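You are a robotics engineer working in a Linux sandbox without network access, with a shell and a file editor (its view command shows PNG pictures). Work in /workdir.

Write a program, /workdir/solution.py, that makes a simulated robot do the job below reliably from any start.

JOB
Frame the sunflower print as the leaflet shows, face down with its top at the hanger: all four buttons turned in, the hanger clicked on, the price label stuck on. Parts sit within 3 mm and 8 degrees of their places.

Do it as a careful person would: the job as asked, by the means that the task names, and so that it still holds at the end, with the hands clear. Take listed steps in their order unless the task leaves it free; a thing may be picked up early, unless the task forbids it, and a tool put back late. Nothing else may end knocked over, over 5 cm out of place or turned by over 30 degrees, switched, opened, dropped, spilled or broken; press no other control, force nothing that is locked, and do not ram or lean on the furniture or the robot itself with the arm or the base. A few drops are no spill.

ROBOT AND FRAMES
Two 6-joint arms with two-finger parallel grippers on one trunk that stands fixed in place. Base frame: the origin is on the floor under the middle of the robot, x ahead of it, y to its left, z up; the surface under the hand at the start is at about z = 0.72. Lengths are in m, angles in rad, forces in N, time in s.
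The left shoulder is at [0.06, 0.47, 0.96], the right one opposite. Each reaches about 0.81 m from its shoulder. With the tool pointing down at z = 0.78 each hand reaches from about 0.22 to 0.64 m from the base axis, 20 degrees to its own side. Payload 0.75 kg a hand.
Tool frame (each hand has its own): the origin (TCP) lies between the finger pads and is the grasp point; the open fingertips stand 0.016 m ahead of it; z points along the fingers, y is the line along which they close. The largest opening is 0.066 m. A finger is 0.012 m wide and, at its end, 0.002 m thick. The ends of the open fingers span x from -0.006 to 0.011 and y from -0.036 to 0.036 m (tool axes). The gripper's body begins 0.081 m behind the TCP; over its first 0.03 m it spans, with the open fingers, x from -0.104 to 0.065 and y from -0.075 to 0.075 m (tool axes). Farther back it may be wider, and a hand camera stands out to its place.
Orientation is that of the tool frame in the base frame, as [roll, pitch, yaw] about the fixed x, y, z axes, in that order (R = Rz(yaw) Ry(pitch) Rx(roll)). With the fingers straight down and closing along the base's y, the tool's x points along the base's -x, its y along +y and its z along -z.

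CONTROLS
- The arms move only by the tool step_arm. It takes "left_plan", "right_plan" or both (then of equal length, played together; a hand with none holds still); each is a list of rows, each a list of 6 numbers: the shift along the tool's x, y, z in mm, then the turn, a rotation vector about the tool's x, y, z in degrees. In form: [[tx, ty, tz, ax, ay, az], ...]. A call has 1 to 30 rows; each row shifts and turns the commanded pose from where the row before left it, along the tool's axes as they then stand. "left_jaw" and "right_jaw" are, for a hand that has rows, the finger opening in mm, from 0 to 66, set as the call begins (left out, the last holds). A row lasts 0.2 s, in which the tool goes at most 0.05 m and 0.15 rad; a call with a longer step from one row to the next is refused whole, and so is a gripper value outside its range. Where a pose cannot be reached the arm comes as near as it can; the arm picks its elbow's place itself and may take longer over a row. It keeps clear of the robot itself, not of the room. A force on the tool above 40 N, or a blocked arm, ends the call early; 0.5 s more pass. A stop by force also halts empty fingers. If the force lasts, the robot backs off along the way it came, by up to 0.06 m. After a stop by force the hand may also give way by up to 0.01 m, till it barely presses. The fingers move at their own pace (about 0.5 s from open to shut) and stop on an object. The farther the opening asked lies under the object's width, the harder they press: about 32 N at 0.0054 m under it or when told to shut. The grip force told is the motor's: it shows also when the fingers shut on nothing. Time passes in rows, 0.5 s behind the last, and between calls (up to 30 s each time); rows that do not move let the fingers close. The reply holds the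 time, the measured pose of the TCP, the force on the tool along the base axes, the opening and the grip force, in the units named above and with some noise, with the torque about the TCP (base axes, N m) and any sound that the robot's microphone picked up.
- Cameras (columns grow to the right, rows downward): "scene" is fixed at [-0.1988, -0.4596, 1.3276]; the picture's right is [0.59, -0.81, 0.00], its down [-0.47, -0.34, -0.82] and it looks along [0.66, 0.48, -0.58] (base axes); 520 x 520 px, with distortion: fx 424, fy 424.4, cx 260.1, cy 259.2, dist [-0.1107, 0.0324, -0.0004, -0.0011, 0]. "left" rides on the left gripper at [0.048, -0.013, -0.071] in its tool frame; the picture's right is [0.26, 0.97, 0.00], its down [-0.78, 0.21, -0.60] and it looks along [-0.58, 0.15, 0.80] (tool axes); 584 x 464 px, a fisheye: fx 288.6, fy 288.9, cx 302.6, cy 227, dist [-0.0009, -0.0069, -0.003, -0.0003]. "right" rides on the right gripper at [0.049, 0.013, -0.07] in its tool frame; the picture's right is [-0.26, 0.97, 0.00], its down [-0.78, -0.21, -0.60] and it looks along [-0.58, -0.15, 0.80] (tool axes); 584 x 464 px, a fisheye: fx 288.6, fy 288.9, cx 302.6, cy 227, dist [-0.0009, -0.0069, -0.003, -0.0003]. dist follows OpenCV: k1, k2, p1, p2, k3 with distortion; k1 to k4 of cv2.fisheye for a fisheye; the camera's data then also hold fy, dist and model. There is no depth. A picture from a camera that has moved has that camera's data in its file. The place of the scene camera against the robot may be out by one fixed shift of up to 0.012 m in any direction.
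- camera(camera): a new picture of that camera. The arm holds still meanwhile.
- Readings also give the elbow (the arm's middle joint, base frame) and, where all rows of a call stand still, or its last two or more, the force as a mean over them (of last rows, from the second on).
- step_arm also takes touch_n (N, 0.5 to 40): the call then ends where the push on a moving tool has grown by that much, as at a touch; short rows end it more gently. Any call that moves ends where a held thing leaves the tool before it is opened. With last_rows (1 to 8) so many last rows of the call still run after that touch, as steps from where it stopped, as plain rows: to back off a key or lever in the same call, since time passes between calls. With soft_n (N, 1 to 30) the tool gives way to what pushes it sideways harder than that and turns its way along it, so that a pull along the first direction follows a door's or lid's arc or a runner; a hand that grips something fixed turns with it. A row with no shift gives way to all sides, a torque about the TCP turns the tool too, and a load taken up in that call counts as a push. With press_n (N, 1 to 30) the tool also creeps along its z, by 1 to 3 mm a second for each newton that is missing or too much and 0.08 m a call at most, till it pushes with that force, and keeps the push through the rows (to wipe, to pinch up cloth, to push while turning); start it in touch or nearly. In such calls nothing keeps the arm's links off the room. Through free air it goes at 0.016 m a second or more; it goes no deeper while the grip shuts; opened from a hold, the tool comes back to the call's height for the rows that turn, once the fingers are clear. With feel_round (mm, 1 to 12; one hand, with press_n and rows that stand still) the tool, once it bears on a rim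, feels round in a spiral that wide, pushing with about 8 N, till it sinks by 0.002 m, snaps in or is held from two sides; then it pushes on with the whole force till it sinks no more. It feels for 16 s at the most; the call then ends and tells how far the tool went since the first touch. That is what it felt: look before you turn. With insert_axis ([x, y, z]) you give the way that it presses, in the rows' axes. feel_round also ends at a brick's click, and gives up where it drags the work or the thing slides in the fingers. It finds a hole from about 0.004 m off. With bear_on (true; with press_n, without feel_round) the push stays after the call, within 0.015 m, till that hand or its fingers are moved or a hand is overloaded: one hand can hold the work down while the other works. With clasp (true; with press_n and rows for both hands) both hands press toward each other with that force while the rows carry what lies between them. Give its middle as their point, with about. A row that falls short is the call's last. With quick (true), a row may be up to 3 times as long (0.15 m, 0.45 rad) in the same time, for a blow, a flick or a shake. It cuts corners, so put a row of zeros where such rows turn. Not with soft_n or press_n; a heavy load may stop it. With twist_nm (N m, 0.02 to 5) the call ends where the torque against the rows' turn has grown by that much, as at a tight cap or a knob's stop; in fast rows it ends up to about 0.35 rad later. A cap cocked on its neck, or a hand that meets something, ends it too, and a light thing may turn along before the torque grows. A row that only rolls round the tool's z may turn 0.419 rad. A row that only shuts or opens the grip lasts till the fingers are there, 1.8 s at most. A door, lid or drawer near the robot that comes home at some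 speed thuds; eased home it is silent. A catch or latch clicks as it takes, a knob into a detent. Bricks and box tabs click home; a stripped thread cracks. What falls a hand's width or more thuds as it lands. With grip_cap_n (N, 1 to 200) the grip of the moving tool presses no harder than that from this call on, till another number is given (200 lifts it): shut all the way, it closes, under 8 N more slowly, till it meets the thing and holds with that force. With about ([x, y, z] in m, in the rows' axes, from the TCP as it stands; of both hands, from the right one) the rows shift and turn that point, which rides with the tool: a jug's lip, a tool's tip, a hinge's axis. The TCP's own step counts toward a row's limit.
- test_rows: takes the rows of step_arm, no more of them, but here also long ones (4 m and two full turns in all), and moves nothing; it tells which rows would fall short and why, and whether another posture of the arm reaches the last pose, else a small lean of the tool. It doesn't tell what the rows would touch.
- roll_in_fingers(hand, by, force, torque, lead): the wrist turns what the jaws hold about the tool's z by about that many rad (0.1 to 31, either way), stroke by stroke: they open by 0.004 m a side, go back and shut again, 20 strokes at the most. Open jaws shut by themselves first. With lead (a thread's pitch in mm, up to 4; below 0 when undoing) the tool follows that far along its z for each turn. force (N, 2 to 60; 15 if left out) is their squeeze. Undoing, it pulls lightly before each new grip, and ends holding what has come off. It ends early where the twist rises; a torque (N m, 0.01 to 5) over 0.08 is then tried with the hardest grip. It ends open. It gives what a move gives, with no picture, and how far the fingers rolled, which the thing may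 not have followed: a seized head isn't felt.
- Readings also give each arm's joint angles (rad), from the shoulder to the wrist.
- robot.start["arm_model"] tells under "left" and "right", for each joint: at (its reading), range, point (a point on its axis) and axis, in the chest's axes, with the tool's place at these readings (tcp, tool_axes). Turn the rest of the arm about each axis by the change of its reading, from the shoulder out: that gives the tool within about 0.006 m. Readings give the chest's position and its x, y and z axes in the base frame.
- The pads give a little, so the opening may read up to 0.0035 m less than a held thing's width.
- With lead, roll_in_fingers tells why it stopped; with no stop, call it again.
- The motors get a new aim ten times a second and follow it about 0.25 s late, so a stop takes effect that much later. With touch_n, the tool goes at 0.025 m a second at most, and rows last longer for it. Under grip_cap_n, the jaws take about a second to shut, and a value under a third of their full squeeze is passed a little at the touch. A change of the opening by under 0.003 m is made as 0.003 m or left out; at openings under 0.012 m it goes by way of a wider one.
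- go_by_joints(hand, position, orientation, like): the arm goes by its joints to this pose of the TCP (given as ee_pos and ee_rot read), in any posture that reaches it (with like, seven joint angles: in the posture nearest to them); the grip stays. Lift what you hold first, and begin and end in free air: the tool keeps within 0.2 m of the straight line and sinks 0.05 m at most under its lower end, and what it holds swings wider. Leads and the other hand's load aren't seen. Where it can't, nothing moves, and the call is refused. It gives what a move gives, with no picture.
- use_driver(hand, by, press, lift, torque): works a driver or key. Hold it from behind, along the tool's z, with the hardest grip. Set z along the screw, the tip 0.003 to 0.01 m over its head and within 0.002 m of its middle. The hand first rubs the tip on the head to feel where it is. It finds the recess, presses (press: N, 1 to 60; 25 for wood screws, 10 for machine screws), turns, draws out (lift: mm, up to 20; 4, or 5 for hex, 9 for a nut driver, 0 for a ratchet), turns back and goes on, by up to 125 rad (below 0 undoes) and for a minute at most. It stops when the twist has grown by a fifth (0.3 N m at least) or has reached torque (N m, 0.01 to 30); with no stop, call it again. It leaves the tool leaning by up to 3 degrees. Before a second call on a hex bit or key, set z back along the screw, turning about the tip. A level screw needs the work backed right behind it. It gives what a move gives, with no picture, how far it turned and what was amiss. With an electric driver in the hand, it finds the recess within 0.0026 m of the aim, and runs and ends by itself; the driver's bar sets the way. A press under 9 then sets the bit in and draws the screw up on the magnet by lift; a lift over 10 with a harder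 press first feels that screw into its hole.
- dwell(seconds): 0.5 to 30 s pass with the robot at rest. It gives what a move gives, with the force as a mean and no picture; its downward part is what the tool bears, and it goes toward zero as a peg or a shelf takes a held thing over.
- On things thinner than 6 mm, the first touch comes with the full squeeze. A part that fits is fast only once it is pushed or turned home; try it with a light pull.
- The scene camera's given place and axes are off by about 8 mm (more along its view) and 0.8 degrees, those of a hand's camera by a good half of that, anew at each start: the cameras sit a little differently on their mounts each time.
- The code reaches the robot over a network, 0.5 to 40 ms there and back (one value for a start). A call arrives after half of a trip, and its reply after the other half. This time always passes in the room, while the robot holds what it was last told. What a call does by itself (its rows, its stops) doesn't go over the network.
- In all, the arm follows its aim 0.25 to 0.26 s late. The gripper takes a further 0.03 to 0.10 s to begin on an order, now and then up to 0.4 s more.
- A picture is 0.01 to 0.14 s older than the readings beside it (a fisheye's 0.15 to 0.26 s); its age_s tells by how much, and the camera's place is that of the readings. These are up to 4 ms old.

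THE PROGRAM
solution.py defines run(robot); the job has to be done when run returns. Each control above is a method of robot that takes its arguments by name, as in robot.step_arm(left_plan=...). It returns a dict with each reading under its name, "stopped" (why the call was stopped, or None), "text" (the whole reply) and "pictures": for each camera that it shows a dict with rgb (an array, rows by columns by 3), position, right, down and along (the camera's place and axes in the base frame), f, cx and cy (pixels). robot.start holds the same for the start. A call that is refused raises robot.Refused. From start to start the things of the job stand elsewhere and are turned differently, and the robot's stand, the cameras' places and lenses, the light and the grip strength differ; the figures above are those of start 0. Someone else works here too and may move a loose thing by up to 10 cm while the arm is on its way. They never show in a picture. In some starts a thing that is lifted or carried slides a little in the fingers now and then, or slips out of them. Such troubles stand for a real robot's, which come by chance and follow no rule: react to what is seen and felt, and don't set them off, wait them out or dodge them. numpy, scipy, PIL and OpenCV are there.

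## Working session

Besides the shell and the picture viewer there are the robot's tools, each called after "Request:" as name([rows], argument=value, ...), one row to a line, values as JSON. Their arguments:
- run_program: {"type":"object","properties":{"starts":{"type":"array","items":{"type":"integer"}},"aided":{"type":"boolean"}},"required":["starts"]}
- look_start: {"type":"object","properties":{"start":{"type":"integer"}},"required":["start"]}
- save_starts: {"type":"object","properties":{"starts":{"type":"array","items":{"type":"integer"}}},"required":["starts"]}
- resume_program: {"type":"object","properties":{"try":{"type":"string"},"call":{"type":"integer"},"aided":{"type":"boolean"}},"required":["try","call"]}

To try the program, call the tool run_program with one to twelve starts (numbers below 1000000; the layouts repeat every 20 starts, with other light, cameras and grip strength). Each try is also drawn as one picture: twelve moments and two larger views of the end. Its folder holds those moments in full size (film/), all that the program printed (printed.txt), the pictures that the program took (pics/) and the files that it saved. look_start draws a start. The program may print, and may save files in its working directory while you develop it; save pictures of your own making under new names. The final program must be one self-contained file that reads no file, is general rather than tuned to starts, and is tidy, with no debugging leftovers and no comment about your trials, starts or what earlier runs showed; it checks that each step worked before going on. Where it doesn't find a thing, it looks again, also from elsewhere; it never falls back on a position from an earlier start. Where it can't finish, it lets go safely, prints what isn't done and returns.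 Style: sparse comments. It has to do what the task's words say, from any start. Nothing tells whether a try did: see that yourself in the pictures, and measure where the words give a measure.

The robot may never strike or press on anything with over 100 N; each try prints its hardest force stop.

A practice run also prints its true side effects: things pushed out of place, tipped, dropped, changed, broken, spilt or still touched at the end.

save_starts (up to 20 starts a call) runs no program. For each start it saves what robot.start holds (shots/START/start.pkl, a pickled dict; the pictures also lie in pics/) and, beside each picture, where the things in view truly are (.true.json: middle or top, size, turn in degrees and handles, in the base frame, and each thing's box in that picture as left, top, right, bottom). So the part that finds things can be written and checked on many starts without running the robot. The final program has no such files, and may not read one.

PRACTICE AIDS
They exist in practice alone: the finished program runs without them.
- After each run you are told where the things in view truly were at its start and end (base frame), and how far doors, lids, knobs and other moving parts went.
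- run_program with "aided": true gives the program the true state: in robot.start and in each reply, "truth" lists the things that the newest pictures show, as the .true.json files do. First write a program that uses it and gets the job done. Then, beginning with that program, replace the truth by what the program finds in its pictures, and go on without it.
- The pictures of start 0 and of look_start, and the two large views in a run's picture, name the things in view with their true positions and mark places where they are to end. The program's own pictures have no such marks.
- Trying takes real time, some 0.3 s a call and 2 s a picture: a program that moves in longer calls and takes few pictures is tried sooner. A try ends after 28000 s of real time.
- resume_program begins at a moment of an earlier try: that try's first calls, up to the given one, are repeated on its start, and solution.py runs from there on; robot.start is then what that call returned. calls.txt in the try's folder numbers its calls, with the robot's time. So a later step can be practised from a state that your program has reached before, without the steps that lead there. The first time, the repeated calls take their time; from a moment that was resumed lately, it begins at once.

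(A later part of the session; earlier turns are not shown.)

```bash
cd /workdir && cat src/z_run.py src/b_arm.py
```

```text
# ---------------------------------------------------------------- the whole job

def attempt(job, step, *things):
    """Do a step. If it goes wrong, draw back, look where the frame is now, and do it again."""
    for tries_left in (3, 2, 1, 0):
        try:
            return step(job, *things)
        except (Trouble, ValueError, IndexError, np.linalg.LinAlgError) as trouble:
            note('TROUBLE', step.__name__, trouble, '' if isinstance(trouble, Trouble) else traceback.format_exc())
            if not tries_left:
                raise Trouble(trouble) from trouble
            print('Trying again, since %s.' % trouble)
        withdraw(job)
        if job.frame.known:
            with suppress(Trouble):
                find_frame(job, job.empty_hands[0])
            withdraw(job)


def look_over(job):
    """Look at the finished frame with each camera, and see to any button that does not show as turned in."""
    frame, hanger, doubtful, hung = job.frame, job.hanger, list(job.buttons), False
    for arm in job.arms:
        view = find_frame(job, arm)
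        arm.park()
        hanger.pose = frame.pose @ SEAT
        hung |= fit(hanger, [view], np.repeat([MM, 0.02], 3)) > 0.3
        note('hung', hung, fit(hanger, [view], np.repeat([MM, 0.02], 3)))
        for button in doubtful[:]:
            with suppress(Trouble):
                if button_angle(frame, button, view) > ENOUGH - 2 * DEG:
                    doubtful.remove(button)
    for button in doubtful:
        turn_button(job, button)
    if not hung:
        raise Trouble('the hanger is not seen on the frame')


def let_go(job):
    """Lower whatever is held until it rests, open the fingers and take the hands aside."""
    for arm in job.arms:
        if arm.load:
            with suppress(Trouble):
                thing, grip = arm.load
                if thing in job.sheets:
                    arm.travel(arm.joints(job.frame.pose @ laying(job.frame, thing, offset=Z * 0.035) @ inv(grip)))
                    arm.line(shift(z=-0.032) @ arm.pose, free=False)
                    let_down(job, arm)
                elif thing is job.hanger:
                    lay_hanger(job, arm, thing.home)
                else:
                    arm.travel(arm.joints(shift(z=0.03) @ arm.source))
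                    arm.line(arm.source, free=False)
            arm.load = None
    withdraw(job)


def agenda(job):
    """The steps in their order: what each is part of, what does it, and what that is given."""
    steps = [('finding the parts', survey), ('squaring the frame', place_frame, FILLING, 12, 5)]
    for sheet in job.sheets:
        laid = 'laying in the ' + sheet.name
        steps += [(laid, bring_sheet, sheet), (laid, seat_sheet, sheet), ('tidying up', put_back, sheet)]
    steps += [('turning in the ' + button.name, turn_button, button) for button in job.buttons]
    steps += [('clicking on the hanger', step) for step in (set_hanger, click_hanger)]
    steps += [('sticking on the label', step) for step in (set_label, press_label)]
    return steps + [('the last check', look_over)]


def run(robot):
    job = Job(robot)
    steps = agenda(job)
    for k, (_, step, *things) in enumerate(steps):
        try:
            attempt(job, step, *things)
            checkpoint(job, 'step%d' % k)
        except Trouble as trouble:
            if step is put_back:
                print('Going on, though %s.' % trouble)
                withdraw(job)
                continue
            let_go(job)
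            print('Stopped, since %s. Not done: %s.' % (trouble, ', '.join(dict.fromkeys(s[0] for s in steps[k:]))))
            return
    print('The print is framed.')


# ---------------------------------------------------------------- the arms

UPPER, CRANK, FORE, HAND = np.hypot(0.3, 0.06), np.arctan2(0.06, 0.3), 0.3, 0.2
LOWEST = np.array([-2.0, -1.7, 0.6, -2.98, 0.25, -2.98])
HIGHEST = np.array([2.0, 1.15, 2.95, 2.98, 2.12, 2.98])
EFFORT = np.array([1.0, 1.0, 1.0, 0.5, 0.5, 0.3])
PULSE_GAIN = np.array([0.4, 0.8, 0.5, 0.35, 0.35, 0.35])
PULSE_FLOOR = np.array([1.2, 1.3, 1.5, 0.4, 0.4, 0.4])
STIFFNESS = np.array([200.0, 200.0, 250.0, 45.0, 60.0, 10.0])
OPEN = 66 * MM
TIP = MM * np.array([4.0, 0.0, 16.0])

FINGER = [(16, -1.5, 9.5, 0, 2), (-26, -17, 17, 3, 20), (-55, -26, 33, 6, 31), (-81, -26, 33, 6, 42)]
PALM = [block(-32, 32, -75, 75, -115, -81), block(-104, 0, -28, 28, -150, -81),
        block(0, 66, -38, 38, -140, -72), block(-35, 35, -40, 40, -215, -115)]
FOREARM = block(-32, 32, -42, 42, -30, 300)
BLINKERS = [block(-26, 12, 31, 75, -40, 17), block(-26, 12, -75, -31, -40, 17)]
PEDESTAL = block(-75, 75, -75, 75, -240, 40)
DECK = block(-400, 182, -700, 700, 600, 842)


def hand_solids(gap):
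    finger = [slab(a, b) + Y * gap / 2 for a, b in zip(FINGER, FINGER[1:])]
    return finger + [part * (1, -1, 1) for part in finger] + PALM


def lowest(T):
    """Midway between the fingertips' corners that lie lowest in this pose."""
    return TIP - X * 5.5 * MM * np.clip(20 * T[2, 0], -1, 1)


def links(shoulder, q):
    """Place and axes of forearm and hand, for one set of joint angles or for many."""
    q = np.moveaxis(np.asarray(q), -1, 0)
    base = spin(2, q[0])
    elbow = shoulder + UPPER * (base @ spin(1, q[1] + CRANK))[..., 2]
    fore = base @ spin(1, q[1] + q[2])
    hand = fore @ spin(2, q[3]) @ spin(1, q[4]) @ spin(2, q[5])
    return fore, elbow, hand, elbow + FORE * fore[..., 2] + HAND * hand[..., 2]


def forward(shoulder, q):
    return pose(*links(shoulder, q)[2:])


def backward(shoulder, T):
    w = T[:3, 3] - HAND * T[:3, 2] - shoulder
    bend = np.arccos(np.clip((w @ w - UPPER ** 2 - FORE ** 2) / (2 * UPPER * FORE), -1, 1))
    lean = np.arctan2(np.hypot(w[0], w[1]), w[2]) - np.arctan2(FORE * np.sin(bend), UPPER + FORE * np.cos(bend))
    swing = np.arctan2(w[1], w[0])
    M = (spin(2, swing) @ spin(1, lean + bend)).T @ T[:3, :3]
    return np.array([swing, lean - CRANK, bend + CRANK, np.arctan2(M[1, 2], M[0, 2]),
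                     np.arccos(np.clip(M[2, 2], -1, 1)), np.arctan2(M[2, 1], -M[2, 0])])


def leeway(q):
    return np.minimum(q - LOWEST, HIGHEST - q).min(-1)


def passable(path):
    """Whether the joints can go on from the first of these angles through the others."""
    return leeway(np.array(path[1:])).min() > -0.07 and np.abs(np.diff(path, axis=0)).max() < 0.6


class Arm:
    """One arm. Poses are those of the real fingers: the readings corrected by what the camera has shown."""

    def __init__(self, robot, side, things):
        self.robot, self.side, self.things = robot, side, things
        self.sign = 1 if side == 'left' else -1
        self.shoulder = np.array([0.06, 0.47 * self.sign, 0.96])
        self.bias, self.floor = np.zeros(6), np.zeros((2, 6))
        self.other = self.load = self.source = None
        self.casts, self.level = [], 188.0
        self.jaw, self.snapped = OPEN, False
        self.read(robot.start)
        self.lens = inv(self.told) @ camera_pose(robot.start['pictures'][side])
        self.aim = self.told
        self.forget()

    def forget(self):
        """Drop the calibration."""
        self.offset, self.fingers, self.mount, self.outline = np.zeros(6), np.eye(4), self.lens, None

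    def read(self, reply):
        side = self.side
        self.told = pose(Rotation.from_euler('xyz', reply[side + '_ee_rot']).as_matrix(), reply[side + '_ee_pos'])
        self.raw = backward(self.shoulder, self.told)
        self.gap = reply[side + '_finger_gap']

    @property
    def q(self):
        return self.raw + self.offset

    @property
    def pose(self):
        return self.at(self.q)

    def at(self, q):
        return forward(self.shoulder, q) @ self.fingers

    def joints(self, T):
        return backward(self.shoulder, T @ inv(self.fingers))

    def solids(self):
        fore, elbow = links(self.shoulder, self.q)[:2]
        return [apply(self.pose, part) for part in hand_solids(self.gap)] + [apply(pose(fore, elbow), FOREARM)]

    def hull(self):
        return cKDTree(np.concatenate([skin(part, 0.025) for part in self.solids()]))

    def clearance(self, Q, skip=(), jaw=None, alone=False):
        """Least distance of arm and load from the room and the other arm, for each set of joint angles."""
        fore, elbow, hand, tcp = links(self.shoulder, np.atleast_2d(Q))
        local = [skin(part, 0.025) for part in hand_solids(self.jaw if jaw is None else jaw)]
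        thing, grip = self.load or (None, None)
        if thing:
            local += [apply(grip, skin(part, 0.025)) for part in thing.solids]
        local = apply(self.fingers, np.concatenate(local))
        P = np.concatenate([local @ hand.transpose(0, 2, 1) + tcp[:, None],
                            skin(FOREARM, 0.05) @ fore.transpose(0, 2, 1) + elbow[:, None]], 1).astype(np.float32)
        room = P[..., 2].min(1) - TABLE
        blocks = [(t.pose, part) for t in self.things if t.known and t is not thing and t not in skip
                  for part in t.bulk]
        blocks += [(pose(p=arm.shoulder), PEDESTAL) for arm in (self, self.other)] + [(shift(), DECK)]
        for T, part in blocks:
            room = np.minimum(room, outside(part, apply(inv(T), P)).min(1))
        if alone:
            return room
        return np.minimum(room, self.other.hull().query(P, distance_upper_bound=0.08)[0].min(1) - 0.015)

    def sync(self):
        """Make the commanded pose a known one."""
        for x, z in ((0, 0), (10, 10), (-10, 10), (20, 30)):
            T = shift(x * MM, 0, z * MM) @ forward(self.shoulder, self.raw - self.drag(self.q)[0])
            try:
                self.hear(self.robot.go_by_joints(hand=self.side, position=T[:3, 3].tolist(),
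                                                  orientation=Rotation.from_matrix(T[:3, :3]).as_euler('xyz').tolist()))
            except self.robot.Refused:
                continue
            self.aim = T
            return
        raise Trouble('the %s arm is stuck' % self.side)

    def hear(self, reply):
        self.read(reply)
        self.other.read(reply)
        if any(line.startswith('heard') and 'snap' in line for line in reply['text'].splitlines()):
            self.snapped = self.other.snapped = True

    def play(self, aims, jaw=None):
        """Send joint aims as rows. Tells whether all of them ran."""
        self.jaw = self.jaw if jaw is None else jaw
        rows, poses = [], [self.aim]
        for q in aims:
            last = poses[-1]
            whole = change(last, forward(self.shoulder, q - self.offset))
            parts = int(max(length(whole[:3]) / 0.048, length(whole[3:]) / 0.145)) + 1
            poses += [nudge(last, whole * (k + 1) / parts) for k in range(parts)]
        for a, b in zip(poses, poses[1:]):
            rows.append((change(a, b) / np.repeat([MM, DEG], 3)).tolist())
        for k in range(0, len(rows), 30):
            try:
                reply = self.robot.step_arm(**{self.side + '_plan': rows[k:k + 30], self.side + '_jaw': self.jaw / MM})
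            except self.robot.Refused as refusal:
                raise Trouble('the %s arm refused a move: %s' % (self.side, refusal)) from refusal
            self.hear(reply)
            self.aim = poses[min(k + 30, len(rows))]
            if reply['stopped'] or 'out of reach' in reply['text']:
                self.sync()
                return False
        return True

    def drag(self, q):
        """How far the joints sag past their aims at these angles, and how far friction holds them back."""
        fore, _, hand, tcp = links(np.zeros(3), q)
        reach, lever = length((tcp - 0.1 * hand[:, 2])[:2]), np.cross(hand[:, 2], -Z)
        sag = [-1.4, 60 * reach - 2, 3, 10 * lever @ fore[:, 2], 6 * lever @ fore @ spin(2, q[3])[:, 1], 0]
        return MM * np.array(sag) + self.bias, MM * np.array([2.5, 7 + 28 * reach, 6.8, 1.8, 3.3, 2.5])

    def follow(self, path, jaw=None, free=True):
        """Run through joint angles, each aim led by the friction that the joint has to overcome.
        Moves through free air also refine the estimate of the sag."""
        path = np.array([self.q] + list(path))
        ahead = path[np.minimum(np.arange(1, len(path)) + 1, len(path) - 1)]
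        behind = path[np.maximum(np.arange(1, len(path)) - 3, 0)]
        lead = np.tanh((ahead - behind) / (3 * MM))
        sag, friction = np.moveaxis([self.drag(q) for q in path[1:]], 1, 0)
        aims = path[1:] - sag + friction * lead
        done = self.play(list(aims) + [aims[-1], path[-1] - sag[-1]], jaw)
        if done and free:
            self.bias += 0.4 * np.clip(self.q - path[-1], -0.012, 0.012) * np.abs(lead[-1])
        return done

    def line(self, goal, step=0.01, jaw=None, free=True):
        return self.through(between([self.pose, goal], step), jaw, free)

    def through(self, poses, jaw=None, free=True):
        path = [self.joints(T) for T in poses]
        if not passable([self.q, *path]):
            raise Trouble('the %s arm cannot follow that line' % self.side)
        return self.follow(path, jaw, free)

    def jacobian(self, point=TIP):
        q = self.q
        return np.array([apply(self.at(q + 1e-4 * e), point) - apply(self.at(q), point) for e in np.eye(6)]).T / 1e-4

    def strain(self, force):
        """How far the joints' aims must lie past their angles for the fingertips to push with that force."""
        give = force @ self.jacobian() / STIFFNESS
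        return give + np.clip(give, -self.drag(self.q)[1], self.drag(self.q)[1])

    def press(self, forces):
        """Push down where the fingertips rest, harder and harder until something snaps."""
        rest = self.q - self.drag(self.q)[0]
        for force in forces:
            if not self.play([rest + self.strain(-Z * force)] * 5) or self.snapped:
                break
        self.play([rest] * 2)

    def grip(self, jaw, rows=3):
        self.play([self.q - self.drag(self.q)[0]] * rows, jaw)

    def settle(self, goal, point=TIP, within=0.5 * MM, tries=8):
        """Work a point of the hand onto its place by short pulses, which move a sticking joint a little."""
        for _ in range(tries):
            q, miss = self.q, apply(goal, point) - apply(self.pose, point)
            wrist = (self.joints(goal) - q)[3:]
            wrist[np.abs(wrist) < 6 * MM] = 0
            if length(miss) < within and not wrist.any():
                break
            J = self.jacobian(point)
            want = np.r_[np.linalg.solve(J[:, :3], miss - J[:, 3:] @ wrist), wrist]
            step = np.clip(want, -0.02, 0.02) * (np.abs(want) * length(J.T) > within / 2.5)
            step[3:] = np.clip(wrist, -0.02, 0.02)
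            way, (sag, friction) = ((step > 0).astype(int), np.arange(6)), self.drag(q)
            pulse = np.sign(step) * np.maximum(PULSE_FLOOR * friction + self.floor[way], 0) + step / PULSE_GAIN
            if not self.play([q - sag + pulse, q - sag + step]):
                break
            short = np.abs(step) - (self.q - q) * np.sign(step)
            self.floor[way] = np.clip(self.floor[way] + np.clip(0.5 * short / PULSE_GAIN, -0.004, 0.004), -0.012, 0.012)

    def route(self, goal, margin, skip=()):
        """Corners of a free way in joint space, from a roadmap whose edges are checked on demand."""
        ends = np.array([self.q, goal])
        slack = np.maximum(margin - self.clearance(ends, skip) + 2 * MM, 0)

        def free(a, b):
            Q = np.linspace(a, b, int(length((b - a) * EFFORT) / 0.03) + 3)
            near = np.exp(-length((Q[:, None] - ends) * EFFORT) / 0.15) @ slack
            return (self.clearance(Q, skip) > margin - near).all()

        if free(*ends):
            return ends
        random = np.random.default_rng(0)
        for spread in (0.25, 0.5, 0.9):
            mix = random.uniform(size=(150, 1))
            nodes = mix * ends[0] + (1 - mix) * ends[1] + random.normal(size=(150, 6)) * spread
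            nodes = nodes[leeway(nodes) > 0]
            nodes = np.r_[ends, nodes[self.clearance(nodes, skip) > margin + 0.01]]
            cost = length((nodes[:, None] - nodes) * EFFORT) + 0.1
            cost[0, 1] = cost[1, 0] = np.inf
            sound = set()
            for _ in range(120):
                far, before = dijkstra(cost, indices=1, return_predecessors=True)
                if np.isinf(far[0]):
                    break
                way = [0]
                while way[-1] != 1:
                    way.append(before[way[-1]])
                for a, b in zip(way, way[1:]):
                    if (a, b) not in sound and not free(nodes[a], nodes[b]):
                        cost[a, b] = cost[b, a] = np.inf
                        break
                    sound.add((a, b))
                else:
                    return nodes[way]
        raise Trouble('no free way for the %s arm' % self.side)

    def travel(self, goal, jaw=None, margin=0.02, skip=()):
        self.jaw = self.jaw if jaw is None else jaw
        if leeway(goal) < -0.05:
            raise Trouble('the %s arm cannot reach that far' % self.side)
        for _ in range(2):
            corners = self.route(goal, margin, skip)
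            path, pace = [], 0.07 if self.load else 0.1
            for a, b in zip(corners, corners[1:]):
                n = int(length((b - a) * np.maximum(EFFORT, 0.8)) / pace * 1.25) + 2
                s = np.arange(1, n + 1) / n
                path += list(a + (s - 0.1 * np.sin(2 * np.pi * s))[:, None] * (b - a))
            if self.follow(path) or np.abs(self.q - goal).max() < 0.06:
                return
        raise Trouble('the %s arm was stopped on its way' % self.side)

    def park(self):
        home = self.joints(facing(-Z, Y, (0.3, 0.38 * self.sign, 0.99)))
        if np.abs(self.q - home).max() > 0.1:
            self.travel(home)

    def ease(self, poses, skip=(), jaw=None, margin=0.008):
        """How comfortably the arm passes through these poses; below zero if it cannot."""
        Q = np.array([self.joints(T) for T in poses])
        spare = leeway(Q).min()
        if spare < 0 or np.abs(np.diff(Q, axis=0)).max(initial=0) > 1.5:
            return -1.0
        room = self.clearance(Q, skip, jaw, alone=True).min() - margin
        return min(spare, 0.5) + 15 * min(room, 0.02) if room > 0 else room

    def look(self):
        return View(self, self.robot.camera(camera=self.side)['pictures'][self.side])

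    def vantage(self, points, azimuth, elevation, distance, roll=None, skip=(), margin=0.02):
        """Joint angles from which the camera has a free view of some points, as nearly from that direction as can be."""
        camera = inv(self.fingers) @ self.mount
        sight = inv(facing(SIGHT, Y, camera[:3, 3]))
        points = np.atleast_2d(points)
        middle, wanted, now = points.mean(0), heading(azimuth, elevation), self.q
        rival, options = self.other.hull(), []
        for da, de, far in itertools.product((0, -20, 20, -45, 45, -80, 80), (0, -12, 12, -25), (1, 1.25, 1.6)):
            way = heading(azimuth + da * DEG, elevation + de * DEG)
            eye = middle + way * distance * far
            if rival.query(np.linspace(eye, middle + 0.04 * way, 12))[0].min() < 0.02:
                continue
            for angle in np.arange(0, 360, 30) * DEG:
                T = facing(-way, heading(angle, 0), eye) @ sight
                q = self.joints(T)
                if leeway(q) > 0:
                    rays = unit(apply(inv(T @ camera), points))
                    hidden = shadowed(apply(inv(T), points), camera[:3, 3], BLINKERS)
                    hidden |= (rays[:, 2] < 0.6) | (np.abs(rays[:, 1]) > 0.65)
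                    cost = 2.5 * length(way - wanted) + 1.5 * (far - 1) + 3 * max(0.25 - leeway(q), 0) + 4 * hidden.mean()
                    cost += 0.15 * length((q - now) * EFFORT) + (0 if roll is None else 0.3 * abs(q[5] - roll))
                    options.append((cost, q))
        Q = np.array([q for _, q in sorted(options, key=lambda option: option[0])])
        for k in range(0, len(Q), 40):
            free = self.clearance(Q[k:k + 40], skip) > margin
            if free.any():
                return Q[k + free.argmax()]
        raise Trouble('the %s camera finds no place to look from' % self.side)
```

```bash
cd /workdir && cat src/f_sheets.py src/e_job.py
```

```text
# ---------------------------------------------------------------- the four sheets

SLOPE, STEEP, CANT = 30 * DEG, 60 * DEG, 35 * DEG
BITE, CHUTE, PINCHED = 18 * MM, 44 * MM, 0.35 * MM
CARRIED = [4 * MM, 4 * MM, 1.5 * MM, 0.02, 0.015, 0.05]
HELD = [2 * MM, 2 * MM, 0.15 * MM, 0.002, 0.002, 0.03]
ASTRAY = [(0, 0, 0, 0), (0, -4, 0, 3), (0, -10, 0, 3), (0, -10, 0, 6), (0, -17, 0, 6),
          (-6, -4, -4, 3), (6, -4, 4, 3), (-12, -4, -6, 3), (12, -4, 6, 3)]
SLID = [about(60 * MM * Y, Z * angle * DEG) @ shift(y=y * MM) for angle in (0, 4, -4, 8, -8) for y in (0, -6, -12)][1:]


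def laying(frame, sheet, side=1, offset=(0, 0, 0), slope=SLOPE, roll=0.0):
    """The sheet's pose on the frame, raised about its far corner on that side from where it is to lie."""
    z = frame.floor
    corner = np.array([51 * MM * side, 76 * MM, z])
    return (shift(*offset) @ about(corner, Y * roll * side) @ about(corner, -X * slope)
            @ shift(z=z + sheet.thickness / 2) @ turn(X * np.pi))


def release(arm, frame, grip):
    """Poses of the open hand in which a sheet's near edge slides down the lower finger and off its tip.
    The finger is canted, so that the edge runs on its corner and does not catch on the pad."""
    far, lower = np.array([0, 76.3 * MM, frame.floor]), np.sign(grip[1, 2])
    tip, upper = TIP + Y * lower * CHUTE / 2, TIP - Y * lower * CHUTE / 2

    def hand(slope, pitch, cant):
        edge = far + 0.152 * heading(-np.pi / 2, slope)
        return (shift(*edge) @ turn(X * (np.pi - pitch)) @ shift(0, -76 * MM, -CHUTE / 2) @ inv(grip)
                @ about(tip, -Z * lower * cant))

    options, slopes = [], np.array([5, 25]) * DEG
    for cant, liking in ((CANT, 4 * MM), (-CANT, 0)):
        least = np.interp((frame.TOP + 5) * MM, [apply(hand(slope, STEEP, cant), tip)[2] for slope in slopes], slopes)
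        way = [hand(*step) for step in np.linspace((SLOPE - CHUTE / 0.3, SLOPE, 0), (least, STEEP, cant), 14)]
        way = [frame.pose @ T for T in way + [shift(y=-0.032) @ way[-1]]]
        headroom = apply(hand(0, STEEP, cant), upper)[2]
        options.append((passable([arm.joints(T) for T in way]) + headroom + liking, way))
    return best(options, 'frame')[0]


def find_sheet(job, sheet):
    sheet.stand(sheet.holder.pose)
    for rise, distance, lost in ((40, 0.2, False), (50, 0.28, False), (60, 0.36, False), (50, 0.28, True)):
        if lost:
            locate(sheet, look_around(job.left) + look_around(job.right))
        arm = job.left if sheet.centre[1] > 0 else job.right
        arm.other.park()
        rim = apply(sheet.pose, outline(corners(*sheet.SIZE, 0), 0.03)[0])
        arm.travel(arm.vantage(rim, yaw_of(sheet.pose) - np.pi / 2, rise * DEG, distance), OPEN)
        view = arm.look()
        before, fits = sheet.holder.pose, []
        for guess in (before, search(sheet, [view], sheet.centre, 0.12, FACING, 4 * MM, 0.7)[1]):
            sheet.stand(guess)
            share = fit(sheet, [view], [0.02, 0.004, 0.02, 0.02, 0.15, 0.02], (12, 8, 5, 3, 2), [sheet.holder])
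            fits.append((share, sheet.pose))
        share, sheet.pose = max(fits, key=lambda option: option[0])
        note('find', sheet.name, [round(f[0], 2) for f in fits], sheet.centre, yaw_of(sheet.pose) / DEG)
        tr(sheet.name)
        keep(view, [sheet])
        if share > 0.7:
            sheet.holder.pose = flat(*apply(sheet.pose, -82 * MM * Y)[:2], yaw_of(sheet.pose))
            return
        sheet.stand(before)
    raise Trouble('the %s was not found' % sheet.name)


def drawn_near(sheet, tip, drag=0.0):
    """The sheet's pose with its holder tipped and slid toward the robot."""
    return sheet.pose @ shift(z=drag * MM) @ about(MM * np.array([0, -82, 34]), X * tip * DEG)


def plan_grasp(job, sheet):
    """An arm and its way to the sheet's top edge. A sheet too far off is tipped into reach and stood up nearer,
    since it would jam in a tilted holder."""
    leans = [(tip, lean) for tip in range(0, 37, 3) for lean in range(0, 2 * tip + 1, 3)]
    options = [(0,)]
    for arm, skew, half in itertools.product(job.arms, (0, 15, -15), (1, -1)):
        hold = shift(y=76 * MM - BITE) @ turn(Z * skew * DEG) @ facing(-Y, Z * half) @ shift(-TIP[0])

        def reached(poses):
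            return all(leeway(arm.joints(T)) > 0.02 for T in poses)

        def tipping(tip, lean):
            arc = [drawn_near(sheet, tip * s) @ about(76 * MM * Y, X * lean * DEG * (1 - s)) @ hold
                   for s in np.linspace(0, 1, tip // 2 + 1)]
            return [arc[0] @ shift(z=-0.05)] + arc

        def lifting(tip, drag):
            return [drawn_near(sheet, min(tip, 3), drag) @ shift(y=h) @ hold for h in (0, 0.035)]

        tip, lean = next((option for option in leans if reached(tipping(*option))), (None, None))
        drag = next((drag for drag in range(0, 150, 6) if tip is not None and reached(lifting(tip, drag))), None)
        if drag is None:
            continue
        draw = [drawn_near(sheet, *step) @ hold for step in np.linspace((tip, 0), (min(tip, 3), drag), 1 + drag // 5)]
        way = tipping(tip, lean), draw[1:], lifting(tip, drag)[1]
        lay = [job.frame.pose @ laying(job.frame, sheet, offset=Z * h) @ hold for h in (0.03, 0)]
        ease = min(arm.ease([*way[0][:2], draw[0], draw[-1], way[2]], [sheet], 0.04),
                   arm.ease(lay + release(arm, job.frame, inv(hold))[::7], [job.frame, sheet], 0.02, margin=0))
        if ease > 0:
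            note('option', arm.side, skew, half, tip, lean, drag, ease)
            options.append((100 + 10 * ease - tip - drag / 4 - abs(skew) / 2, arm, hold, way, drag * MM))
    return best(options, sheet.name)


def take_sheet(job, sheet):
    holder = sheet.holder
    find_sheet(job, sheet)
    arm, hold, ((above, *arc), draw, lifted), drag = plan_grasp(job, sheet)
    arm.travel(arm.joints(above), 0.04, 0.012)
    arm.settle(above, within=1.5 * MM)
    arm.line(arc[0])
    if len(arc) > 1:
        arm.through(arc[:1] * 2 + arc, 0.016)
    arm.settle(arc[-1], within=1.5 * MM, tries=4)
    arm.grip(0)
    note('gap', arm.gap / MM, change(arc[-1], arm.pose) / MM)
    if not PINCHED < arm.gap < 5 * MM:
        raise Trouble('the fingers missed the %s' % sheet.name)
    if draw:
        arm.through(draw, free=False)
    holder.home, holder.pose = holder.pose if holder.home is None else holder.home, holder.pose @ shift(y=-drag)
    arm.line(lifted, 0.005, free=False)
    trh(sheet)
    if arm.gap < PINCHED or length(change(lifted, arm.pose)[:3]) > 0.015:
        raise Trouble('the %s did not come out of its holder' % sheet.name)
    arm.load, sheet.arm, sheet.known = (sheet, inv(hold)), arm, False


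def watch(job, arm, spread, slips=SLID, least=0.4):
    """Measure the frame and the held thing with both cameras, allowing for these slips of it in the fingers."""
    frame, (thing, grip) = job.frame, arm.load
    own, other = arm.look(), arm.other.look()
    before, eye, fits = frame.pose, other.pose, []
    guesses = [(before, slip) for slip in (np.eye(4), *slips)] + [(seek_frame(frame, own, 0.11, 20)[1], np.eye(4))]
    for frame.pose, slip in guesses:
        other.pose, thing.pose = eye, arm.pose @ grip @ slip
        fits.append((fit_together([frame, thing], [SNUG, spread], own, other), frame.pose, other.pose, thing.pose))
    shares, frame.pose, other.pose, thing.pose = likeliest(fits)
    note('watch', np.array(shares).round(2), (change(grip, inv(arm.pose) @ thing.pose) / MM).round(1),
         'at', (apply(inv(frame.pose), thing.centre) / MM).round(1), 'frame', (frame.centre / MM).round(1), yaw_of(frame.pose) / DEG)
    trl(thing.name)
    keep(own, [frame, thing])
    keep(other, [frame, thing])
    if shares[0] < 0.55:
        frame.pose = before
        raise Trouble('the frame is no longer where it was')
    if shares[1] < least:
        arm.load = arm.load if arm.gap > PINCHED else None
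        raise Trouble('the %s is not seen in the hand' % thing.name)
    arm.load = (thing, inv(arm.pose) @ thing.pose)


def enter(job, arm, side):
    """Lower one far corner into the rebate, push it into the frame's corner, and bring the other one down."""
    frame, (sheet, _) = job.frame, arm.load
    depth = frame.TOP - frame.floor / MM
    sunk, roll = depth - 7, 0.11

    def hand(x, y, z, tilt=roll):
        return frame.pose @ laying(frame, sheet, side, MM * np.array([x * side, y, z]), roll=tilt) @ inv(arm.load[1])

    corner = MM * np.array([51 * side, -76, 0])
    for height, within in ((depth + 3, 1.2), (max(sunk, 0) + 0.5, 0.8)):
        goal = hand(-4, -6, height)
        arm.line(goal, 0.004)
        arm.settle(goal, apply(arm.load[1], corner), within * MM)
        watch(job, arm, HELD)
    way = [hand(*step) for step in np.linspace((-4, -6, sunk, roll), (2, 1, sunk, roll), 6)[1:]]
    way += [hand(*step) for step in np.linspace((2, 1, sunk, roll), (4, 2, sunk, 0), 7)[1:]]
    way += [hand(*step) for step in np.linspace((4, 2, sunk, 0), (3.5, 3.5, min(sunk / 2, 0), 0), 3)[1:]]
    arm.through(way, free=False)
    watch(job, arm, HELD)
    edge = apply(inv(frame.pose) @ sheet.pose, corners(*sheet.SIZE, sheet.thickness / 2 / MM)[:2])
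    note('entered', ((edge - Z * frame.floor) / MM).round(1).tolist())
    return edge[:, 2].max() < frame.floor + max(2.5, depth - 4) * MM


def bring_sheet(job, sheet):
    """Take the sheet and set its far edge into the rebate."""
    frame = job.frame
    place_frame(job, FILLING, 16, 10)
    if not (sheet.arm and sheet.arm.load):
        take_sheet(job, sheet)
    arm = sheet.arm
    arm.travel(arm.joints(frame.pose @ laying(frame, sheet, offset=Z * 0.035) @ inv(arm.load[1])))
    overlook(job, arm.other, 0.03)
    watch(job, arm, CARRIED)
    side = 1 if frame.centre[1] > 0 else -1
    for side in (side, side, -side):
        try:
            if enter(job, arm, side):
                return
            note('NOT ENTERED')
        except Trouble:
            if arm.load:
                raise
            return withdraw(job)


def let_down(job, arm):
    frame, (sheet, grip) = job.frame, arm.load
    *way, out = release(arm, frame, grip)
    arm.load, sheet.contrast = None, sheet.laid
    arm.grip(CHUTE)
    arm.through(way, free=False)
    arm.line(out, 0.0015)
    arm.line(out @ shift(z=-0.06), jaw=OPEN)


def seated(job, sheet):
    """Measure the sheet on the frame with both cameras; tells whether it lies flat in the rebate."""
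    frame, arm, fits = job.frame, sheet.arm, []
    rim = apply(frame.pose, outline(corners(120, 170, 16), 0.03)[0])
    arm.travel(arm.vantage(rim, yaw_of(frame.pose) + (-90 - 35 * arm.sign) * DEG, 48 * DEG, 0.2), OPEN)
    overlook(job, arm.other)
    own, other = arm.look(), arm.other.look()
    seat, spread = laying(frame, sheet, slope=0), np.repeat([5 * MM, 0.04], 3)
    spot_frame(frame, own)
    fit_together([frame], [SNUG], own, other)
    for x, y, yaw, slope in ASTRAY:
        sheet.pose = frame.pose @ flat(x * MM, y * MM, yaw * DEG, 0) @ laying(frame, sheet, slope=slope * DEG)
        fits.append((fit(sheet, [own, other], spread, (10, 6, 4, 3, 2), [frame]), sheet.pose))
    sheet.pose = likeliest(fits)[1]
    shares = fit_together([frame, sheet], [SNUG, spread], own, other, (4, 3, 2, 1.5))
    miss = apply(inv(frame.pose) @ sheet.pose, corners(*sheet.SIZE, 0)) - apply(seat, corners(*sheet.SIZE, 0))
    note('inspect', np.round(shares, 2), np.round([f[0] for f in fits], 2), 'xy', (miss.mean(0)[:2] / MM).round(1), 'z', (miss[:, 2] / MM).round(1), 'frame', (frame.centre / MM).round(1))
    keep(own, [frame, sheet])
    keep(other, [frame, sheet])
    trl(sheet.name)
    if min(shares) < 0.5:
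        raise Trouble('the %s does not lie on the frame' % sheet.name)
    return miss[:, 2].max() < 0.65 * (frame.TOP * MM - frame.floor)


def coax(job, sheet, outward, height):
    """Slide both fingertips over a rail, pushing the sheet's edge off it."""
    frame, arm, options = job.frame, sheet.arm, []
    wall = np.abs(outward[:2]) @ frame.REBATE / 2 * MM
    rim = apply(inv(frame.pose) @ sheet.pose, corners(*sheet.SIZE, 0))
    edge = max(rim @ outward)
    backed = rim[rim @ outward < 0, 2].max() < frame.TOP * MM + sheet.thickness / 2 - MM
    jaw = OPEN if outward[0] else 0.046
    for half, lean in itertools.product((1, -1), (0, 10, 20, 30)):
        touch = turn(np.cross(Z, outward) * -lean * DEG) @ facing(-Z, np.cross(Z, outward) * half)
        touch = touch @ shift(*-TIP + X * 5.5 * MM * np.sign(touch[:3, 0] @ outward))
        stop = wall - (4 if backed else 1) * MM + sheet.thickness * np.tan((lean + 10) * DEG)
        steps = (edge + 5 * MM, 0.035), (edge + 5 * MM, height + MM), (stop, height), (wall + 5 * MM, 0.035)
        poses = [frame.pose @ shift(*outward * far + Z * (frame.TOP * MM + up)) @ touch for far, up in steps]
        options.append((arm.ease(poses, [frame], jaw, margin=0) * (1 - lean / 35), poses))
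    above, start, end, away = best(options, sheet.name)[0]
    arm.other.park()
    arm.travel(arm.joints(above), jaw, 0.01)
    arm.line(start, 0.006)
    arm.settle(start, within=0.7 * MM)
    arm.line(end, 0.002, free=False)
    note('coax', outward, edge / MM, backed, apply(inv(frame.pose) @ arm.pose, TIP) / MM, apply(inv(frame.pose) @ end, TIP) / MM)
    arm.line(away)


def seat_sheet(job, sheet):
    """Let the sheet down and coax it until it lies flat."""
    frame, heights = job.frame, [0, -1, 0.5, -2, 0, -1, 1]
    sides, urge = np.array([X, -X, Y, -Y]), np.array([3.0, 3.0, 1.0, 1.0])
    if sheet.arm.load:
        checkpoint(job, 'entered%d' % len(frame.filled))
        let_down(job, sheet.arm)
    while not seated(job, sheet):
        if not heights:
            raise Trouble('the %s did not sink into the frame' % sheet.name)
        rim = apply(inv(frame.pose) @ sheet.pose, corners(*sheet.SIZE, 0))
        over = (rim @ sides.T).max(0) - np.repeat(frame.REBATE, 2) / 2 * MM
        raised = (rim[:, 2] - rim[:, 2].mean()) @ (rim @ sides.T > 0)
        k = ((over + 0.3 * raised) * urge).argmax()
        urge[k] /= 2
        coax(job, sheet, sides[k], heights.pop(0) * MM)
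    frame.filled.append(sheet)


def put_back(job, sheet):
    """Slide a holder that was drawn near back toward its place."""
    holder, arm = sheet.holder, sheet.arm
    if length(holder.centre - holder.home[:3, 3]) < 0.028:
        return
    for _ in range(3):
        arm.other.park()
        top = apply(holder.pose, corners(124, 68, 22))
        arm.travel(arm.vantage(top, yaw_of(holder.pose) - np.pi / 2, 60 * DEG, 0.22), OPEN)
        yaws = yaw_of(holder.pose) + np.arange(-24, 25, 1.5) * DEG
        view = arm.look()
        score, found = search(holder, [view], holder.centre, 0.035, yaws, 1.5 * MM)
        way = change(found, holder.home)
        note('holder', score, found[:2, 3], yaw_of(found) / DEG, 'way', way[:2] / MM, way[5] / DEG)
        trh(sheet)
        keep(view, [])
        if score < 0.3:
            raise Trouble('the %s was not found' % holder.name)
        holder.pose = found
        if length(way[:2]) < 0.036 and abs(way[5]) < 20 * DEG:
            return
        spots = [(shift(0, y * MM, z * MM), merit) for y, z, merit in ((-42, 19, 1), (16, 22, 0.6), (-18, 22, 0.4))]
        slide(job, holder, spots, holder.home @ shift(y=-0.014))
    raise Trouble('the %s did not slide back' % holder.name)


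# ---------------------------------------------------------------- finding things and moving the frame

FILLING, HANGING = flat(0.405, 0, -90 * DEG), flat(0.48, -0.005, -90 * DEG)
FACING = np.arange(-150, -29, 6) * DEG
LOOSE = np.repeat([0.02, 0.1], 3)
SNUG = np.repeat([5 * MM, 0.02], 3)


class Job:
    def __init__(self, robot):
        self.frame = Frame()
        self.unseen = Thing('unseen part of the table', [block(150, 900, -600, 600, 0, 165),
                                                        block(620, 900, -330, 350, 0, 275)], flat(0, 0, 0))
        self.sheets = [Sheet('glass pane', 2, (-1, 1, 0), glass_tint, laid=(-0.7, 1, 0)),
                       Sheet('window mat', 2, (-0.3, 0, 1), mat_tint, (68, 114)),
                       Print('sunflower print', 2, (-0.5, 0, 1), print_tint),
                       Sheet('backing board', 3, (0.6, -1, 0), backing_tint, laid=(0.8, -0.1, -0.7))]
        self.buttons = [Button('bottom', -10, 85.8, 180), Button('top', 41.8, -85.8, 0),
                        Button('right', 60.6, -12, 90), Button('left', -60.6, 12, -90)]
        self.hanger, self.label, self.feeder, self.leaflet = Hanger(), Label(), Feeder(), Leaflet()
        things = [self.frame, self.unseen, self.hanger, self.feeder, self.leaflet, *self.sheets]
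        things += [sheet.holder for sheet in self.sheets]
        self.left, self.right = self.arms = [Arm(robot, side, things) for side in ('left', 'right')]
        self.left.other, self.right.other = self.right, self.left

    @property
    def empty_hands(self):
        return [arm for arm in self.arms if not arm.load]


def best(options, what):
    """The option with the highest merit, which comes first in each; none will do whose merit is not above zero."""
    merit, *choice = max(options, key=lambda option: option[0])
    note('best', what, merit)
    if merit <= 0:
        raise Trouble('the %s is out of reach' % what)
    return choice


def withdraw(job):
    """Back both hands out of the work, empty ones with open fingers, and take them aside."""
    for arm in job.arms:
        if arm.pose[2, 3] < TABLE + 0.2:
            with suppress(Trouble):
                if not arm.load:
                    arm.grip(min(arm.gap + 0.015, OPEN))
                arm.line(shift(z=0.03) @ arm.pose @ shift(z=0 if arm.load else -0.02), free=False)
    for arm in job.arms:
        with suppress(Trouble):
            arm.park()


def sight_frame(frame, view, radius, yaws):
    """Measure the frame from one view; tells whether it was seen well enough for the calibration."""
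    before, fits = frame.pose, []
    score, guess = search(frame, [view], frame.centre, radius, yaws, 4 * MM)
    for half in (0, np.pi)[:1 + (np.ptp(yaws) > np.pi)]:
        frame.pose = guess @ turn(Z * half)
        fits.append((fit(frame, [view], LOOSE, (12, 8, 5, 3, 2, 1.5)), frame.pose, frame.firmness))
    share, frame.pose, frame.firmness = max(fits, key=lambda option: option[0])
    note('sight', view.arm.side, score, [round(f[0], 2) for f in fits], frame.centre)
    if score < 0.5 or share < 0.65 or not view.sees(view.project(apply(frame.pose, frame.PLATE))).any():
        frame.pose = before
    return frame.pose is not before


def learn_arm(job, arm, sightings):
    """Look at the frame from many sides, to learn the arm's errors and where its fingers are. Returns the views."""
    frame, views, good = job.frame, [], 0
    for side, rise, roll in ((140, 65, 1), (95, 55, 2.4), (90, 75, 0), (175, 55, 0.8), (150, 75, -1),
                             (120, 60, 1.5), (160, 60, 0), (110, 70, 0.5)):
        arm.travel(arm.vantage(frame.centre, side * DEG * arm.sign, rise * DEG, 0.28, -roll * arm.sign), OPEN)
        views.append(arm.look())
        yaws = yaw_of(frame.pose) + np.arange(-8, 9, 4) * DEG if good else np.arange(0, 360, 5) * DEG
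        if sight_frame(frame, views[-1], 0.06 if good else 0.2, yaws):
            sightings.append((arm, views[-1].raw, inv(views[-1].pose) @ frame.pose, frame.firmness))
            calibrate(job.arms, sightings, frame)
            good += 1
        if good == 5:
            break
    if good < 3:
        raise Trouble('the frame was not found')
    arm.outline = finger_mount(arm, views)
    if calibrate(job.arms, sightings, frame) > 9:
        raise Trouble('the frame did not keep its place while it was measured')
    return views


def look_around(arm):
    views = []
    for x, y, side, rise in ((0.5, 0.32, 175, 50), (0.55, 0.3, 140, 55), (0.34, 0.25, 170, 80)):
        arm.travel(arm.vantage(np.array([x, y * arm.sign, 0.76]), side * DEG * arm.sign, rise * DEG, 0.3), OPEN)
        views.append(arm.look())
    arm.park()
    return views


def locate(thing, views):
    score, T = search(thing, views, (0.52, 0), (0.3, 0.5), FACING, 5 * MM)
    note('stock', thing.name, score, T[:2, 3], yaw_of(T) / DEG)
    thing.stand(T)


def survey(job):
    """Calibrate both arms and find roughly where the upright things stand."""
    views, sightings = [], []
    job.frame.pose = flat(0.43, 0, 0)
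    for arm in job.arms:
        arm.forget()
        arm.sync()
    job.right.park()
    for arm in job.arms:
        views += learn_arm(job, arm, sightings) + look_around(arm)
    for view in views:
        view.place()
    for thing in (*job.sheets, job.feeder, job.leaflet):
        locate(thing, views)
    job.frame.known, job.unseen.known = True, False


def overlook(job, arm, margin=0.02):
    frame = job.frame
    arm.travel(arm.vantage(apply(frame.pose, outline(corners(151, 150, 16, 25), 0.02)[0]),
                           yaw_of(frame.pose) + (90 + 70 * arm.sign) * DEG, 68 * DEG, 0.18, margin=margin), OPEN)


def seek_frame(frame, view, radius, swing):
    yaws = yaw_of(frame.pose) + np.arange(-swing, swing + 1, 4) * DEG
    return search(frame, [view], frame.centre, radius, yaws, 3 * MM, 0.1)


def spot_frame(frame, view, radius=0.03, swing=20):
    """Measure the frame near where it was; tells whether it was seen."""
    before, fits = frame.pose, []
    score, found = seek_frame(frame, view, radius, swing)
    for frame.pose in (before, found):
        fits.append((fit(frame, [view], SNUG, (12, 8, 5, 3, 2, 1.5)), frame.pose))
    share, frame.pose = max(fits, key=lambda option: option[0])
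    note('frame', score, [round(float(f[0]), 2) for f in fits], frame.centre / MM, yaw_of(frame.pose) / DEG)
    keep(view, [frame])
    if score < 0.55 or share < 0.3:
        frame.pose = before
    return frame.pose is not before


def find_frame(job, arm):
    frame = job.frame
    for side, distance, radius, swing in ((160, 0.22, 0.05, 20), (140, 0.3, 0.14, 60), (100, 0.34, 0.2, 60)):
        edge = apply(frame.pose, outline(corners(151, 201, 16), 0.03)[0])
        arm.travel(arm.vantage(edge, side * DEG * arm.sign, 68 * DEG, distance), OPEN)
        view = arm.look()
        if spot_frame(frame, view, radius, swing):
            return view
    raise Trouble('the frame was not found')


def check_frame(job, arm):
    view = arm.look()
    if not spot_frame(job.frame, view):
        raise Trouble('the frame is no longer where it was')
    return view


def move_frame(job, goal):
    """Take the frame by a side rail and slide it to the goal."""
    frame, options = job.frame, []
    z = max(7.5, frame.floor / MM + 0.5)
    for arm, x, y, lean, half in itertools.product(job.empty_hands, (-63.5, 63.5), (-48, 48), (0, -20, 20), (1, -1)):
        hold = facing(heading(np.pi / 2, (lean - 90) * DEG), X * half, MM * np.array([x, y, z])) @ shift(*-TIP)
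        poses = [shift(z=h) @ T @ hold for T in (frame.pose, goal) for h in (0.06, 0)]
        options.append((arm.ease(poses, [frame], 0.045, margin=0.004) * (1 - abs(lean) / 100), arm, hold))
    arm, hold = best(options, frame.name)
    arm.other.park()
    arm.travel(arm.joints(shift(z=0.06) @ frame.pose @ hold), OPEN)
    check_frame(job, arm)
    for height in (0.022, 0):
        arm.line(shift(z=height) @ frame.pose @ hold, 0.008, 0.045)
        arm.settle(shift(z=height) @ frame.pose @ hold, within=MM, tries=5)
    arm.grip(0.015)
    if arm.gap > 0.018:
        arm.line(shift(z=2 * MM) @ goal @ hold, free=False)
        frame.pose = goal
    arm.grip(0.045)
    arm.line(shift(z=0.06) @ arm.pose)
    return arm


def slide(job, thing, spots, goal):
    """Slide a thing to the goal with both fingertips, set behind it or pressed on it at one of the spots.
    A spot's y points the way that the fingers push."""
    options = []
    for arm, (spot, merit), half, lean in itertools.product(job.empty_hands, spots, (1, -1), range(0, 51, 10)):
        touch = spot @ turn(X * lean * DEG) @ facing(-Z, X * half)
        touch = touch @ shift(*-lowest(touch))
        poses = [shift(z=h) @ T @ touch for T in (thing.pose, goal) for h in (0.04, 0)]
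        options.append((arm.ease(poses, [thing], 0.056, margin=-4 * MM) * merit * (1 - lean / 70), arm, touch))
    arm, touch = best(options, thing.name)
    arm.other.park()
    arm.travel(arm.joints(shift(z=0.04) @ thing.pose @ touch), OPEN)
    if thing is job.frame:
        check_frame(job, arm)
    start, down, there, away = (shift(z=h * MM) @ T @ touch for T, h in ((thing.pose, 6), (thing.pose, -7), (goal, -7), (goal, 40)))
    arm.line(start, jaw=0.056)
    arm.settle(start, within=1.5 * MM, tries=4)
    arm.through(between([start, down, there], 0.004), free=False)
    thing.pose = goal
    arm.line(away)
    return arm


def push_frame(job, goal):
    """Push the full frame, whose rails can no longer be gripped, from the side that faces away from the goal."""
    way = change(job.frame.pose, goal)
    sides = [turn(Z * k * np.pi / 2) @ shift(0, -out * MM, 16 * MM) for k, out in enumerate((109, 84, 109, 84))]
    side = max(sides, key=lambda T: T[:3, 1] @ way[:3])
    spot = side @ shift(x=0.022 * np.clip(way[5] / (10 * DEG), -1, 1))
    return slide(job, job.frame, [(spot, 1)], goal @ shift(*7 * MM * side[:3, 1]))


def place_frame(job, goal, off, turned):
    """Bring the frame to a working place, unless it is within so many mm and degrees of it."""
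    frame = job.frame
    for _ in range(6):
        way = change(frame.pose, goal)
        if length(way[:2]) < off * MM and abs(way[5]) < turned * DEG:
            return
        arm = push_frame(job, goal) if frame.filled == job.sheets else move_frame(job, goal)
        find_frame(job, arm)
        arm.park()
    raise Trouble('the frame did not come to its working place')


def dab(job, spots, jaw, forces):
    """Press on spots of the frame with both fingertips, which stand apart along its width."""
    frame, options = job.frame, []
    for arm, lean, half in itertools.product(job.arms, (0, 15, 25, 35, 45), (1, -1)):
        touch = turn(X * lean * DEG) @ facing(-Z, X * half)
        touch = touch @ shift(*-lowest(touch))
        poses = [frame.pose @ shift(*spot + Z * h) @ touch for spot in spots for h in (0.04, 0)]
        options.append((arm.ease(poses, [frame], jaw, margin=0) * (1 - lean / 50), arm, touch))
    arm, touch = best(options, 'spot to press')
    arm.other.park()
    arm.travel(arm.joints(frame.pose @ shift(*spots[0] + Z * 0.04) @ touch), OPEN)
    check_frame(job, arm)
    for spot in spots:
        above, down = (frame.pose @ shift(*spot + Z * h) @ touch for h in (8 * MM, -1.5 * MM))
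        arm.line(above, 0.006, jaw)
        arm.settle(above, within=MM, tries=4)
        arm.line(down, 0.003, free=False)
        arm.press(forces)
        note('dab', ROBOT[0].prev[arm.side + '_ft_force'], change(down, arm.pose)[:3] / MM, arm.snapped)
        arm.line(above, 0.004, free=False)
    arm.line(shift(z=0.035) @ above)
    return arm
```

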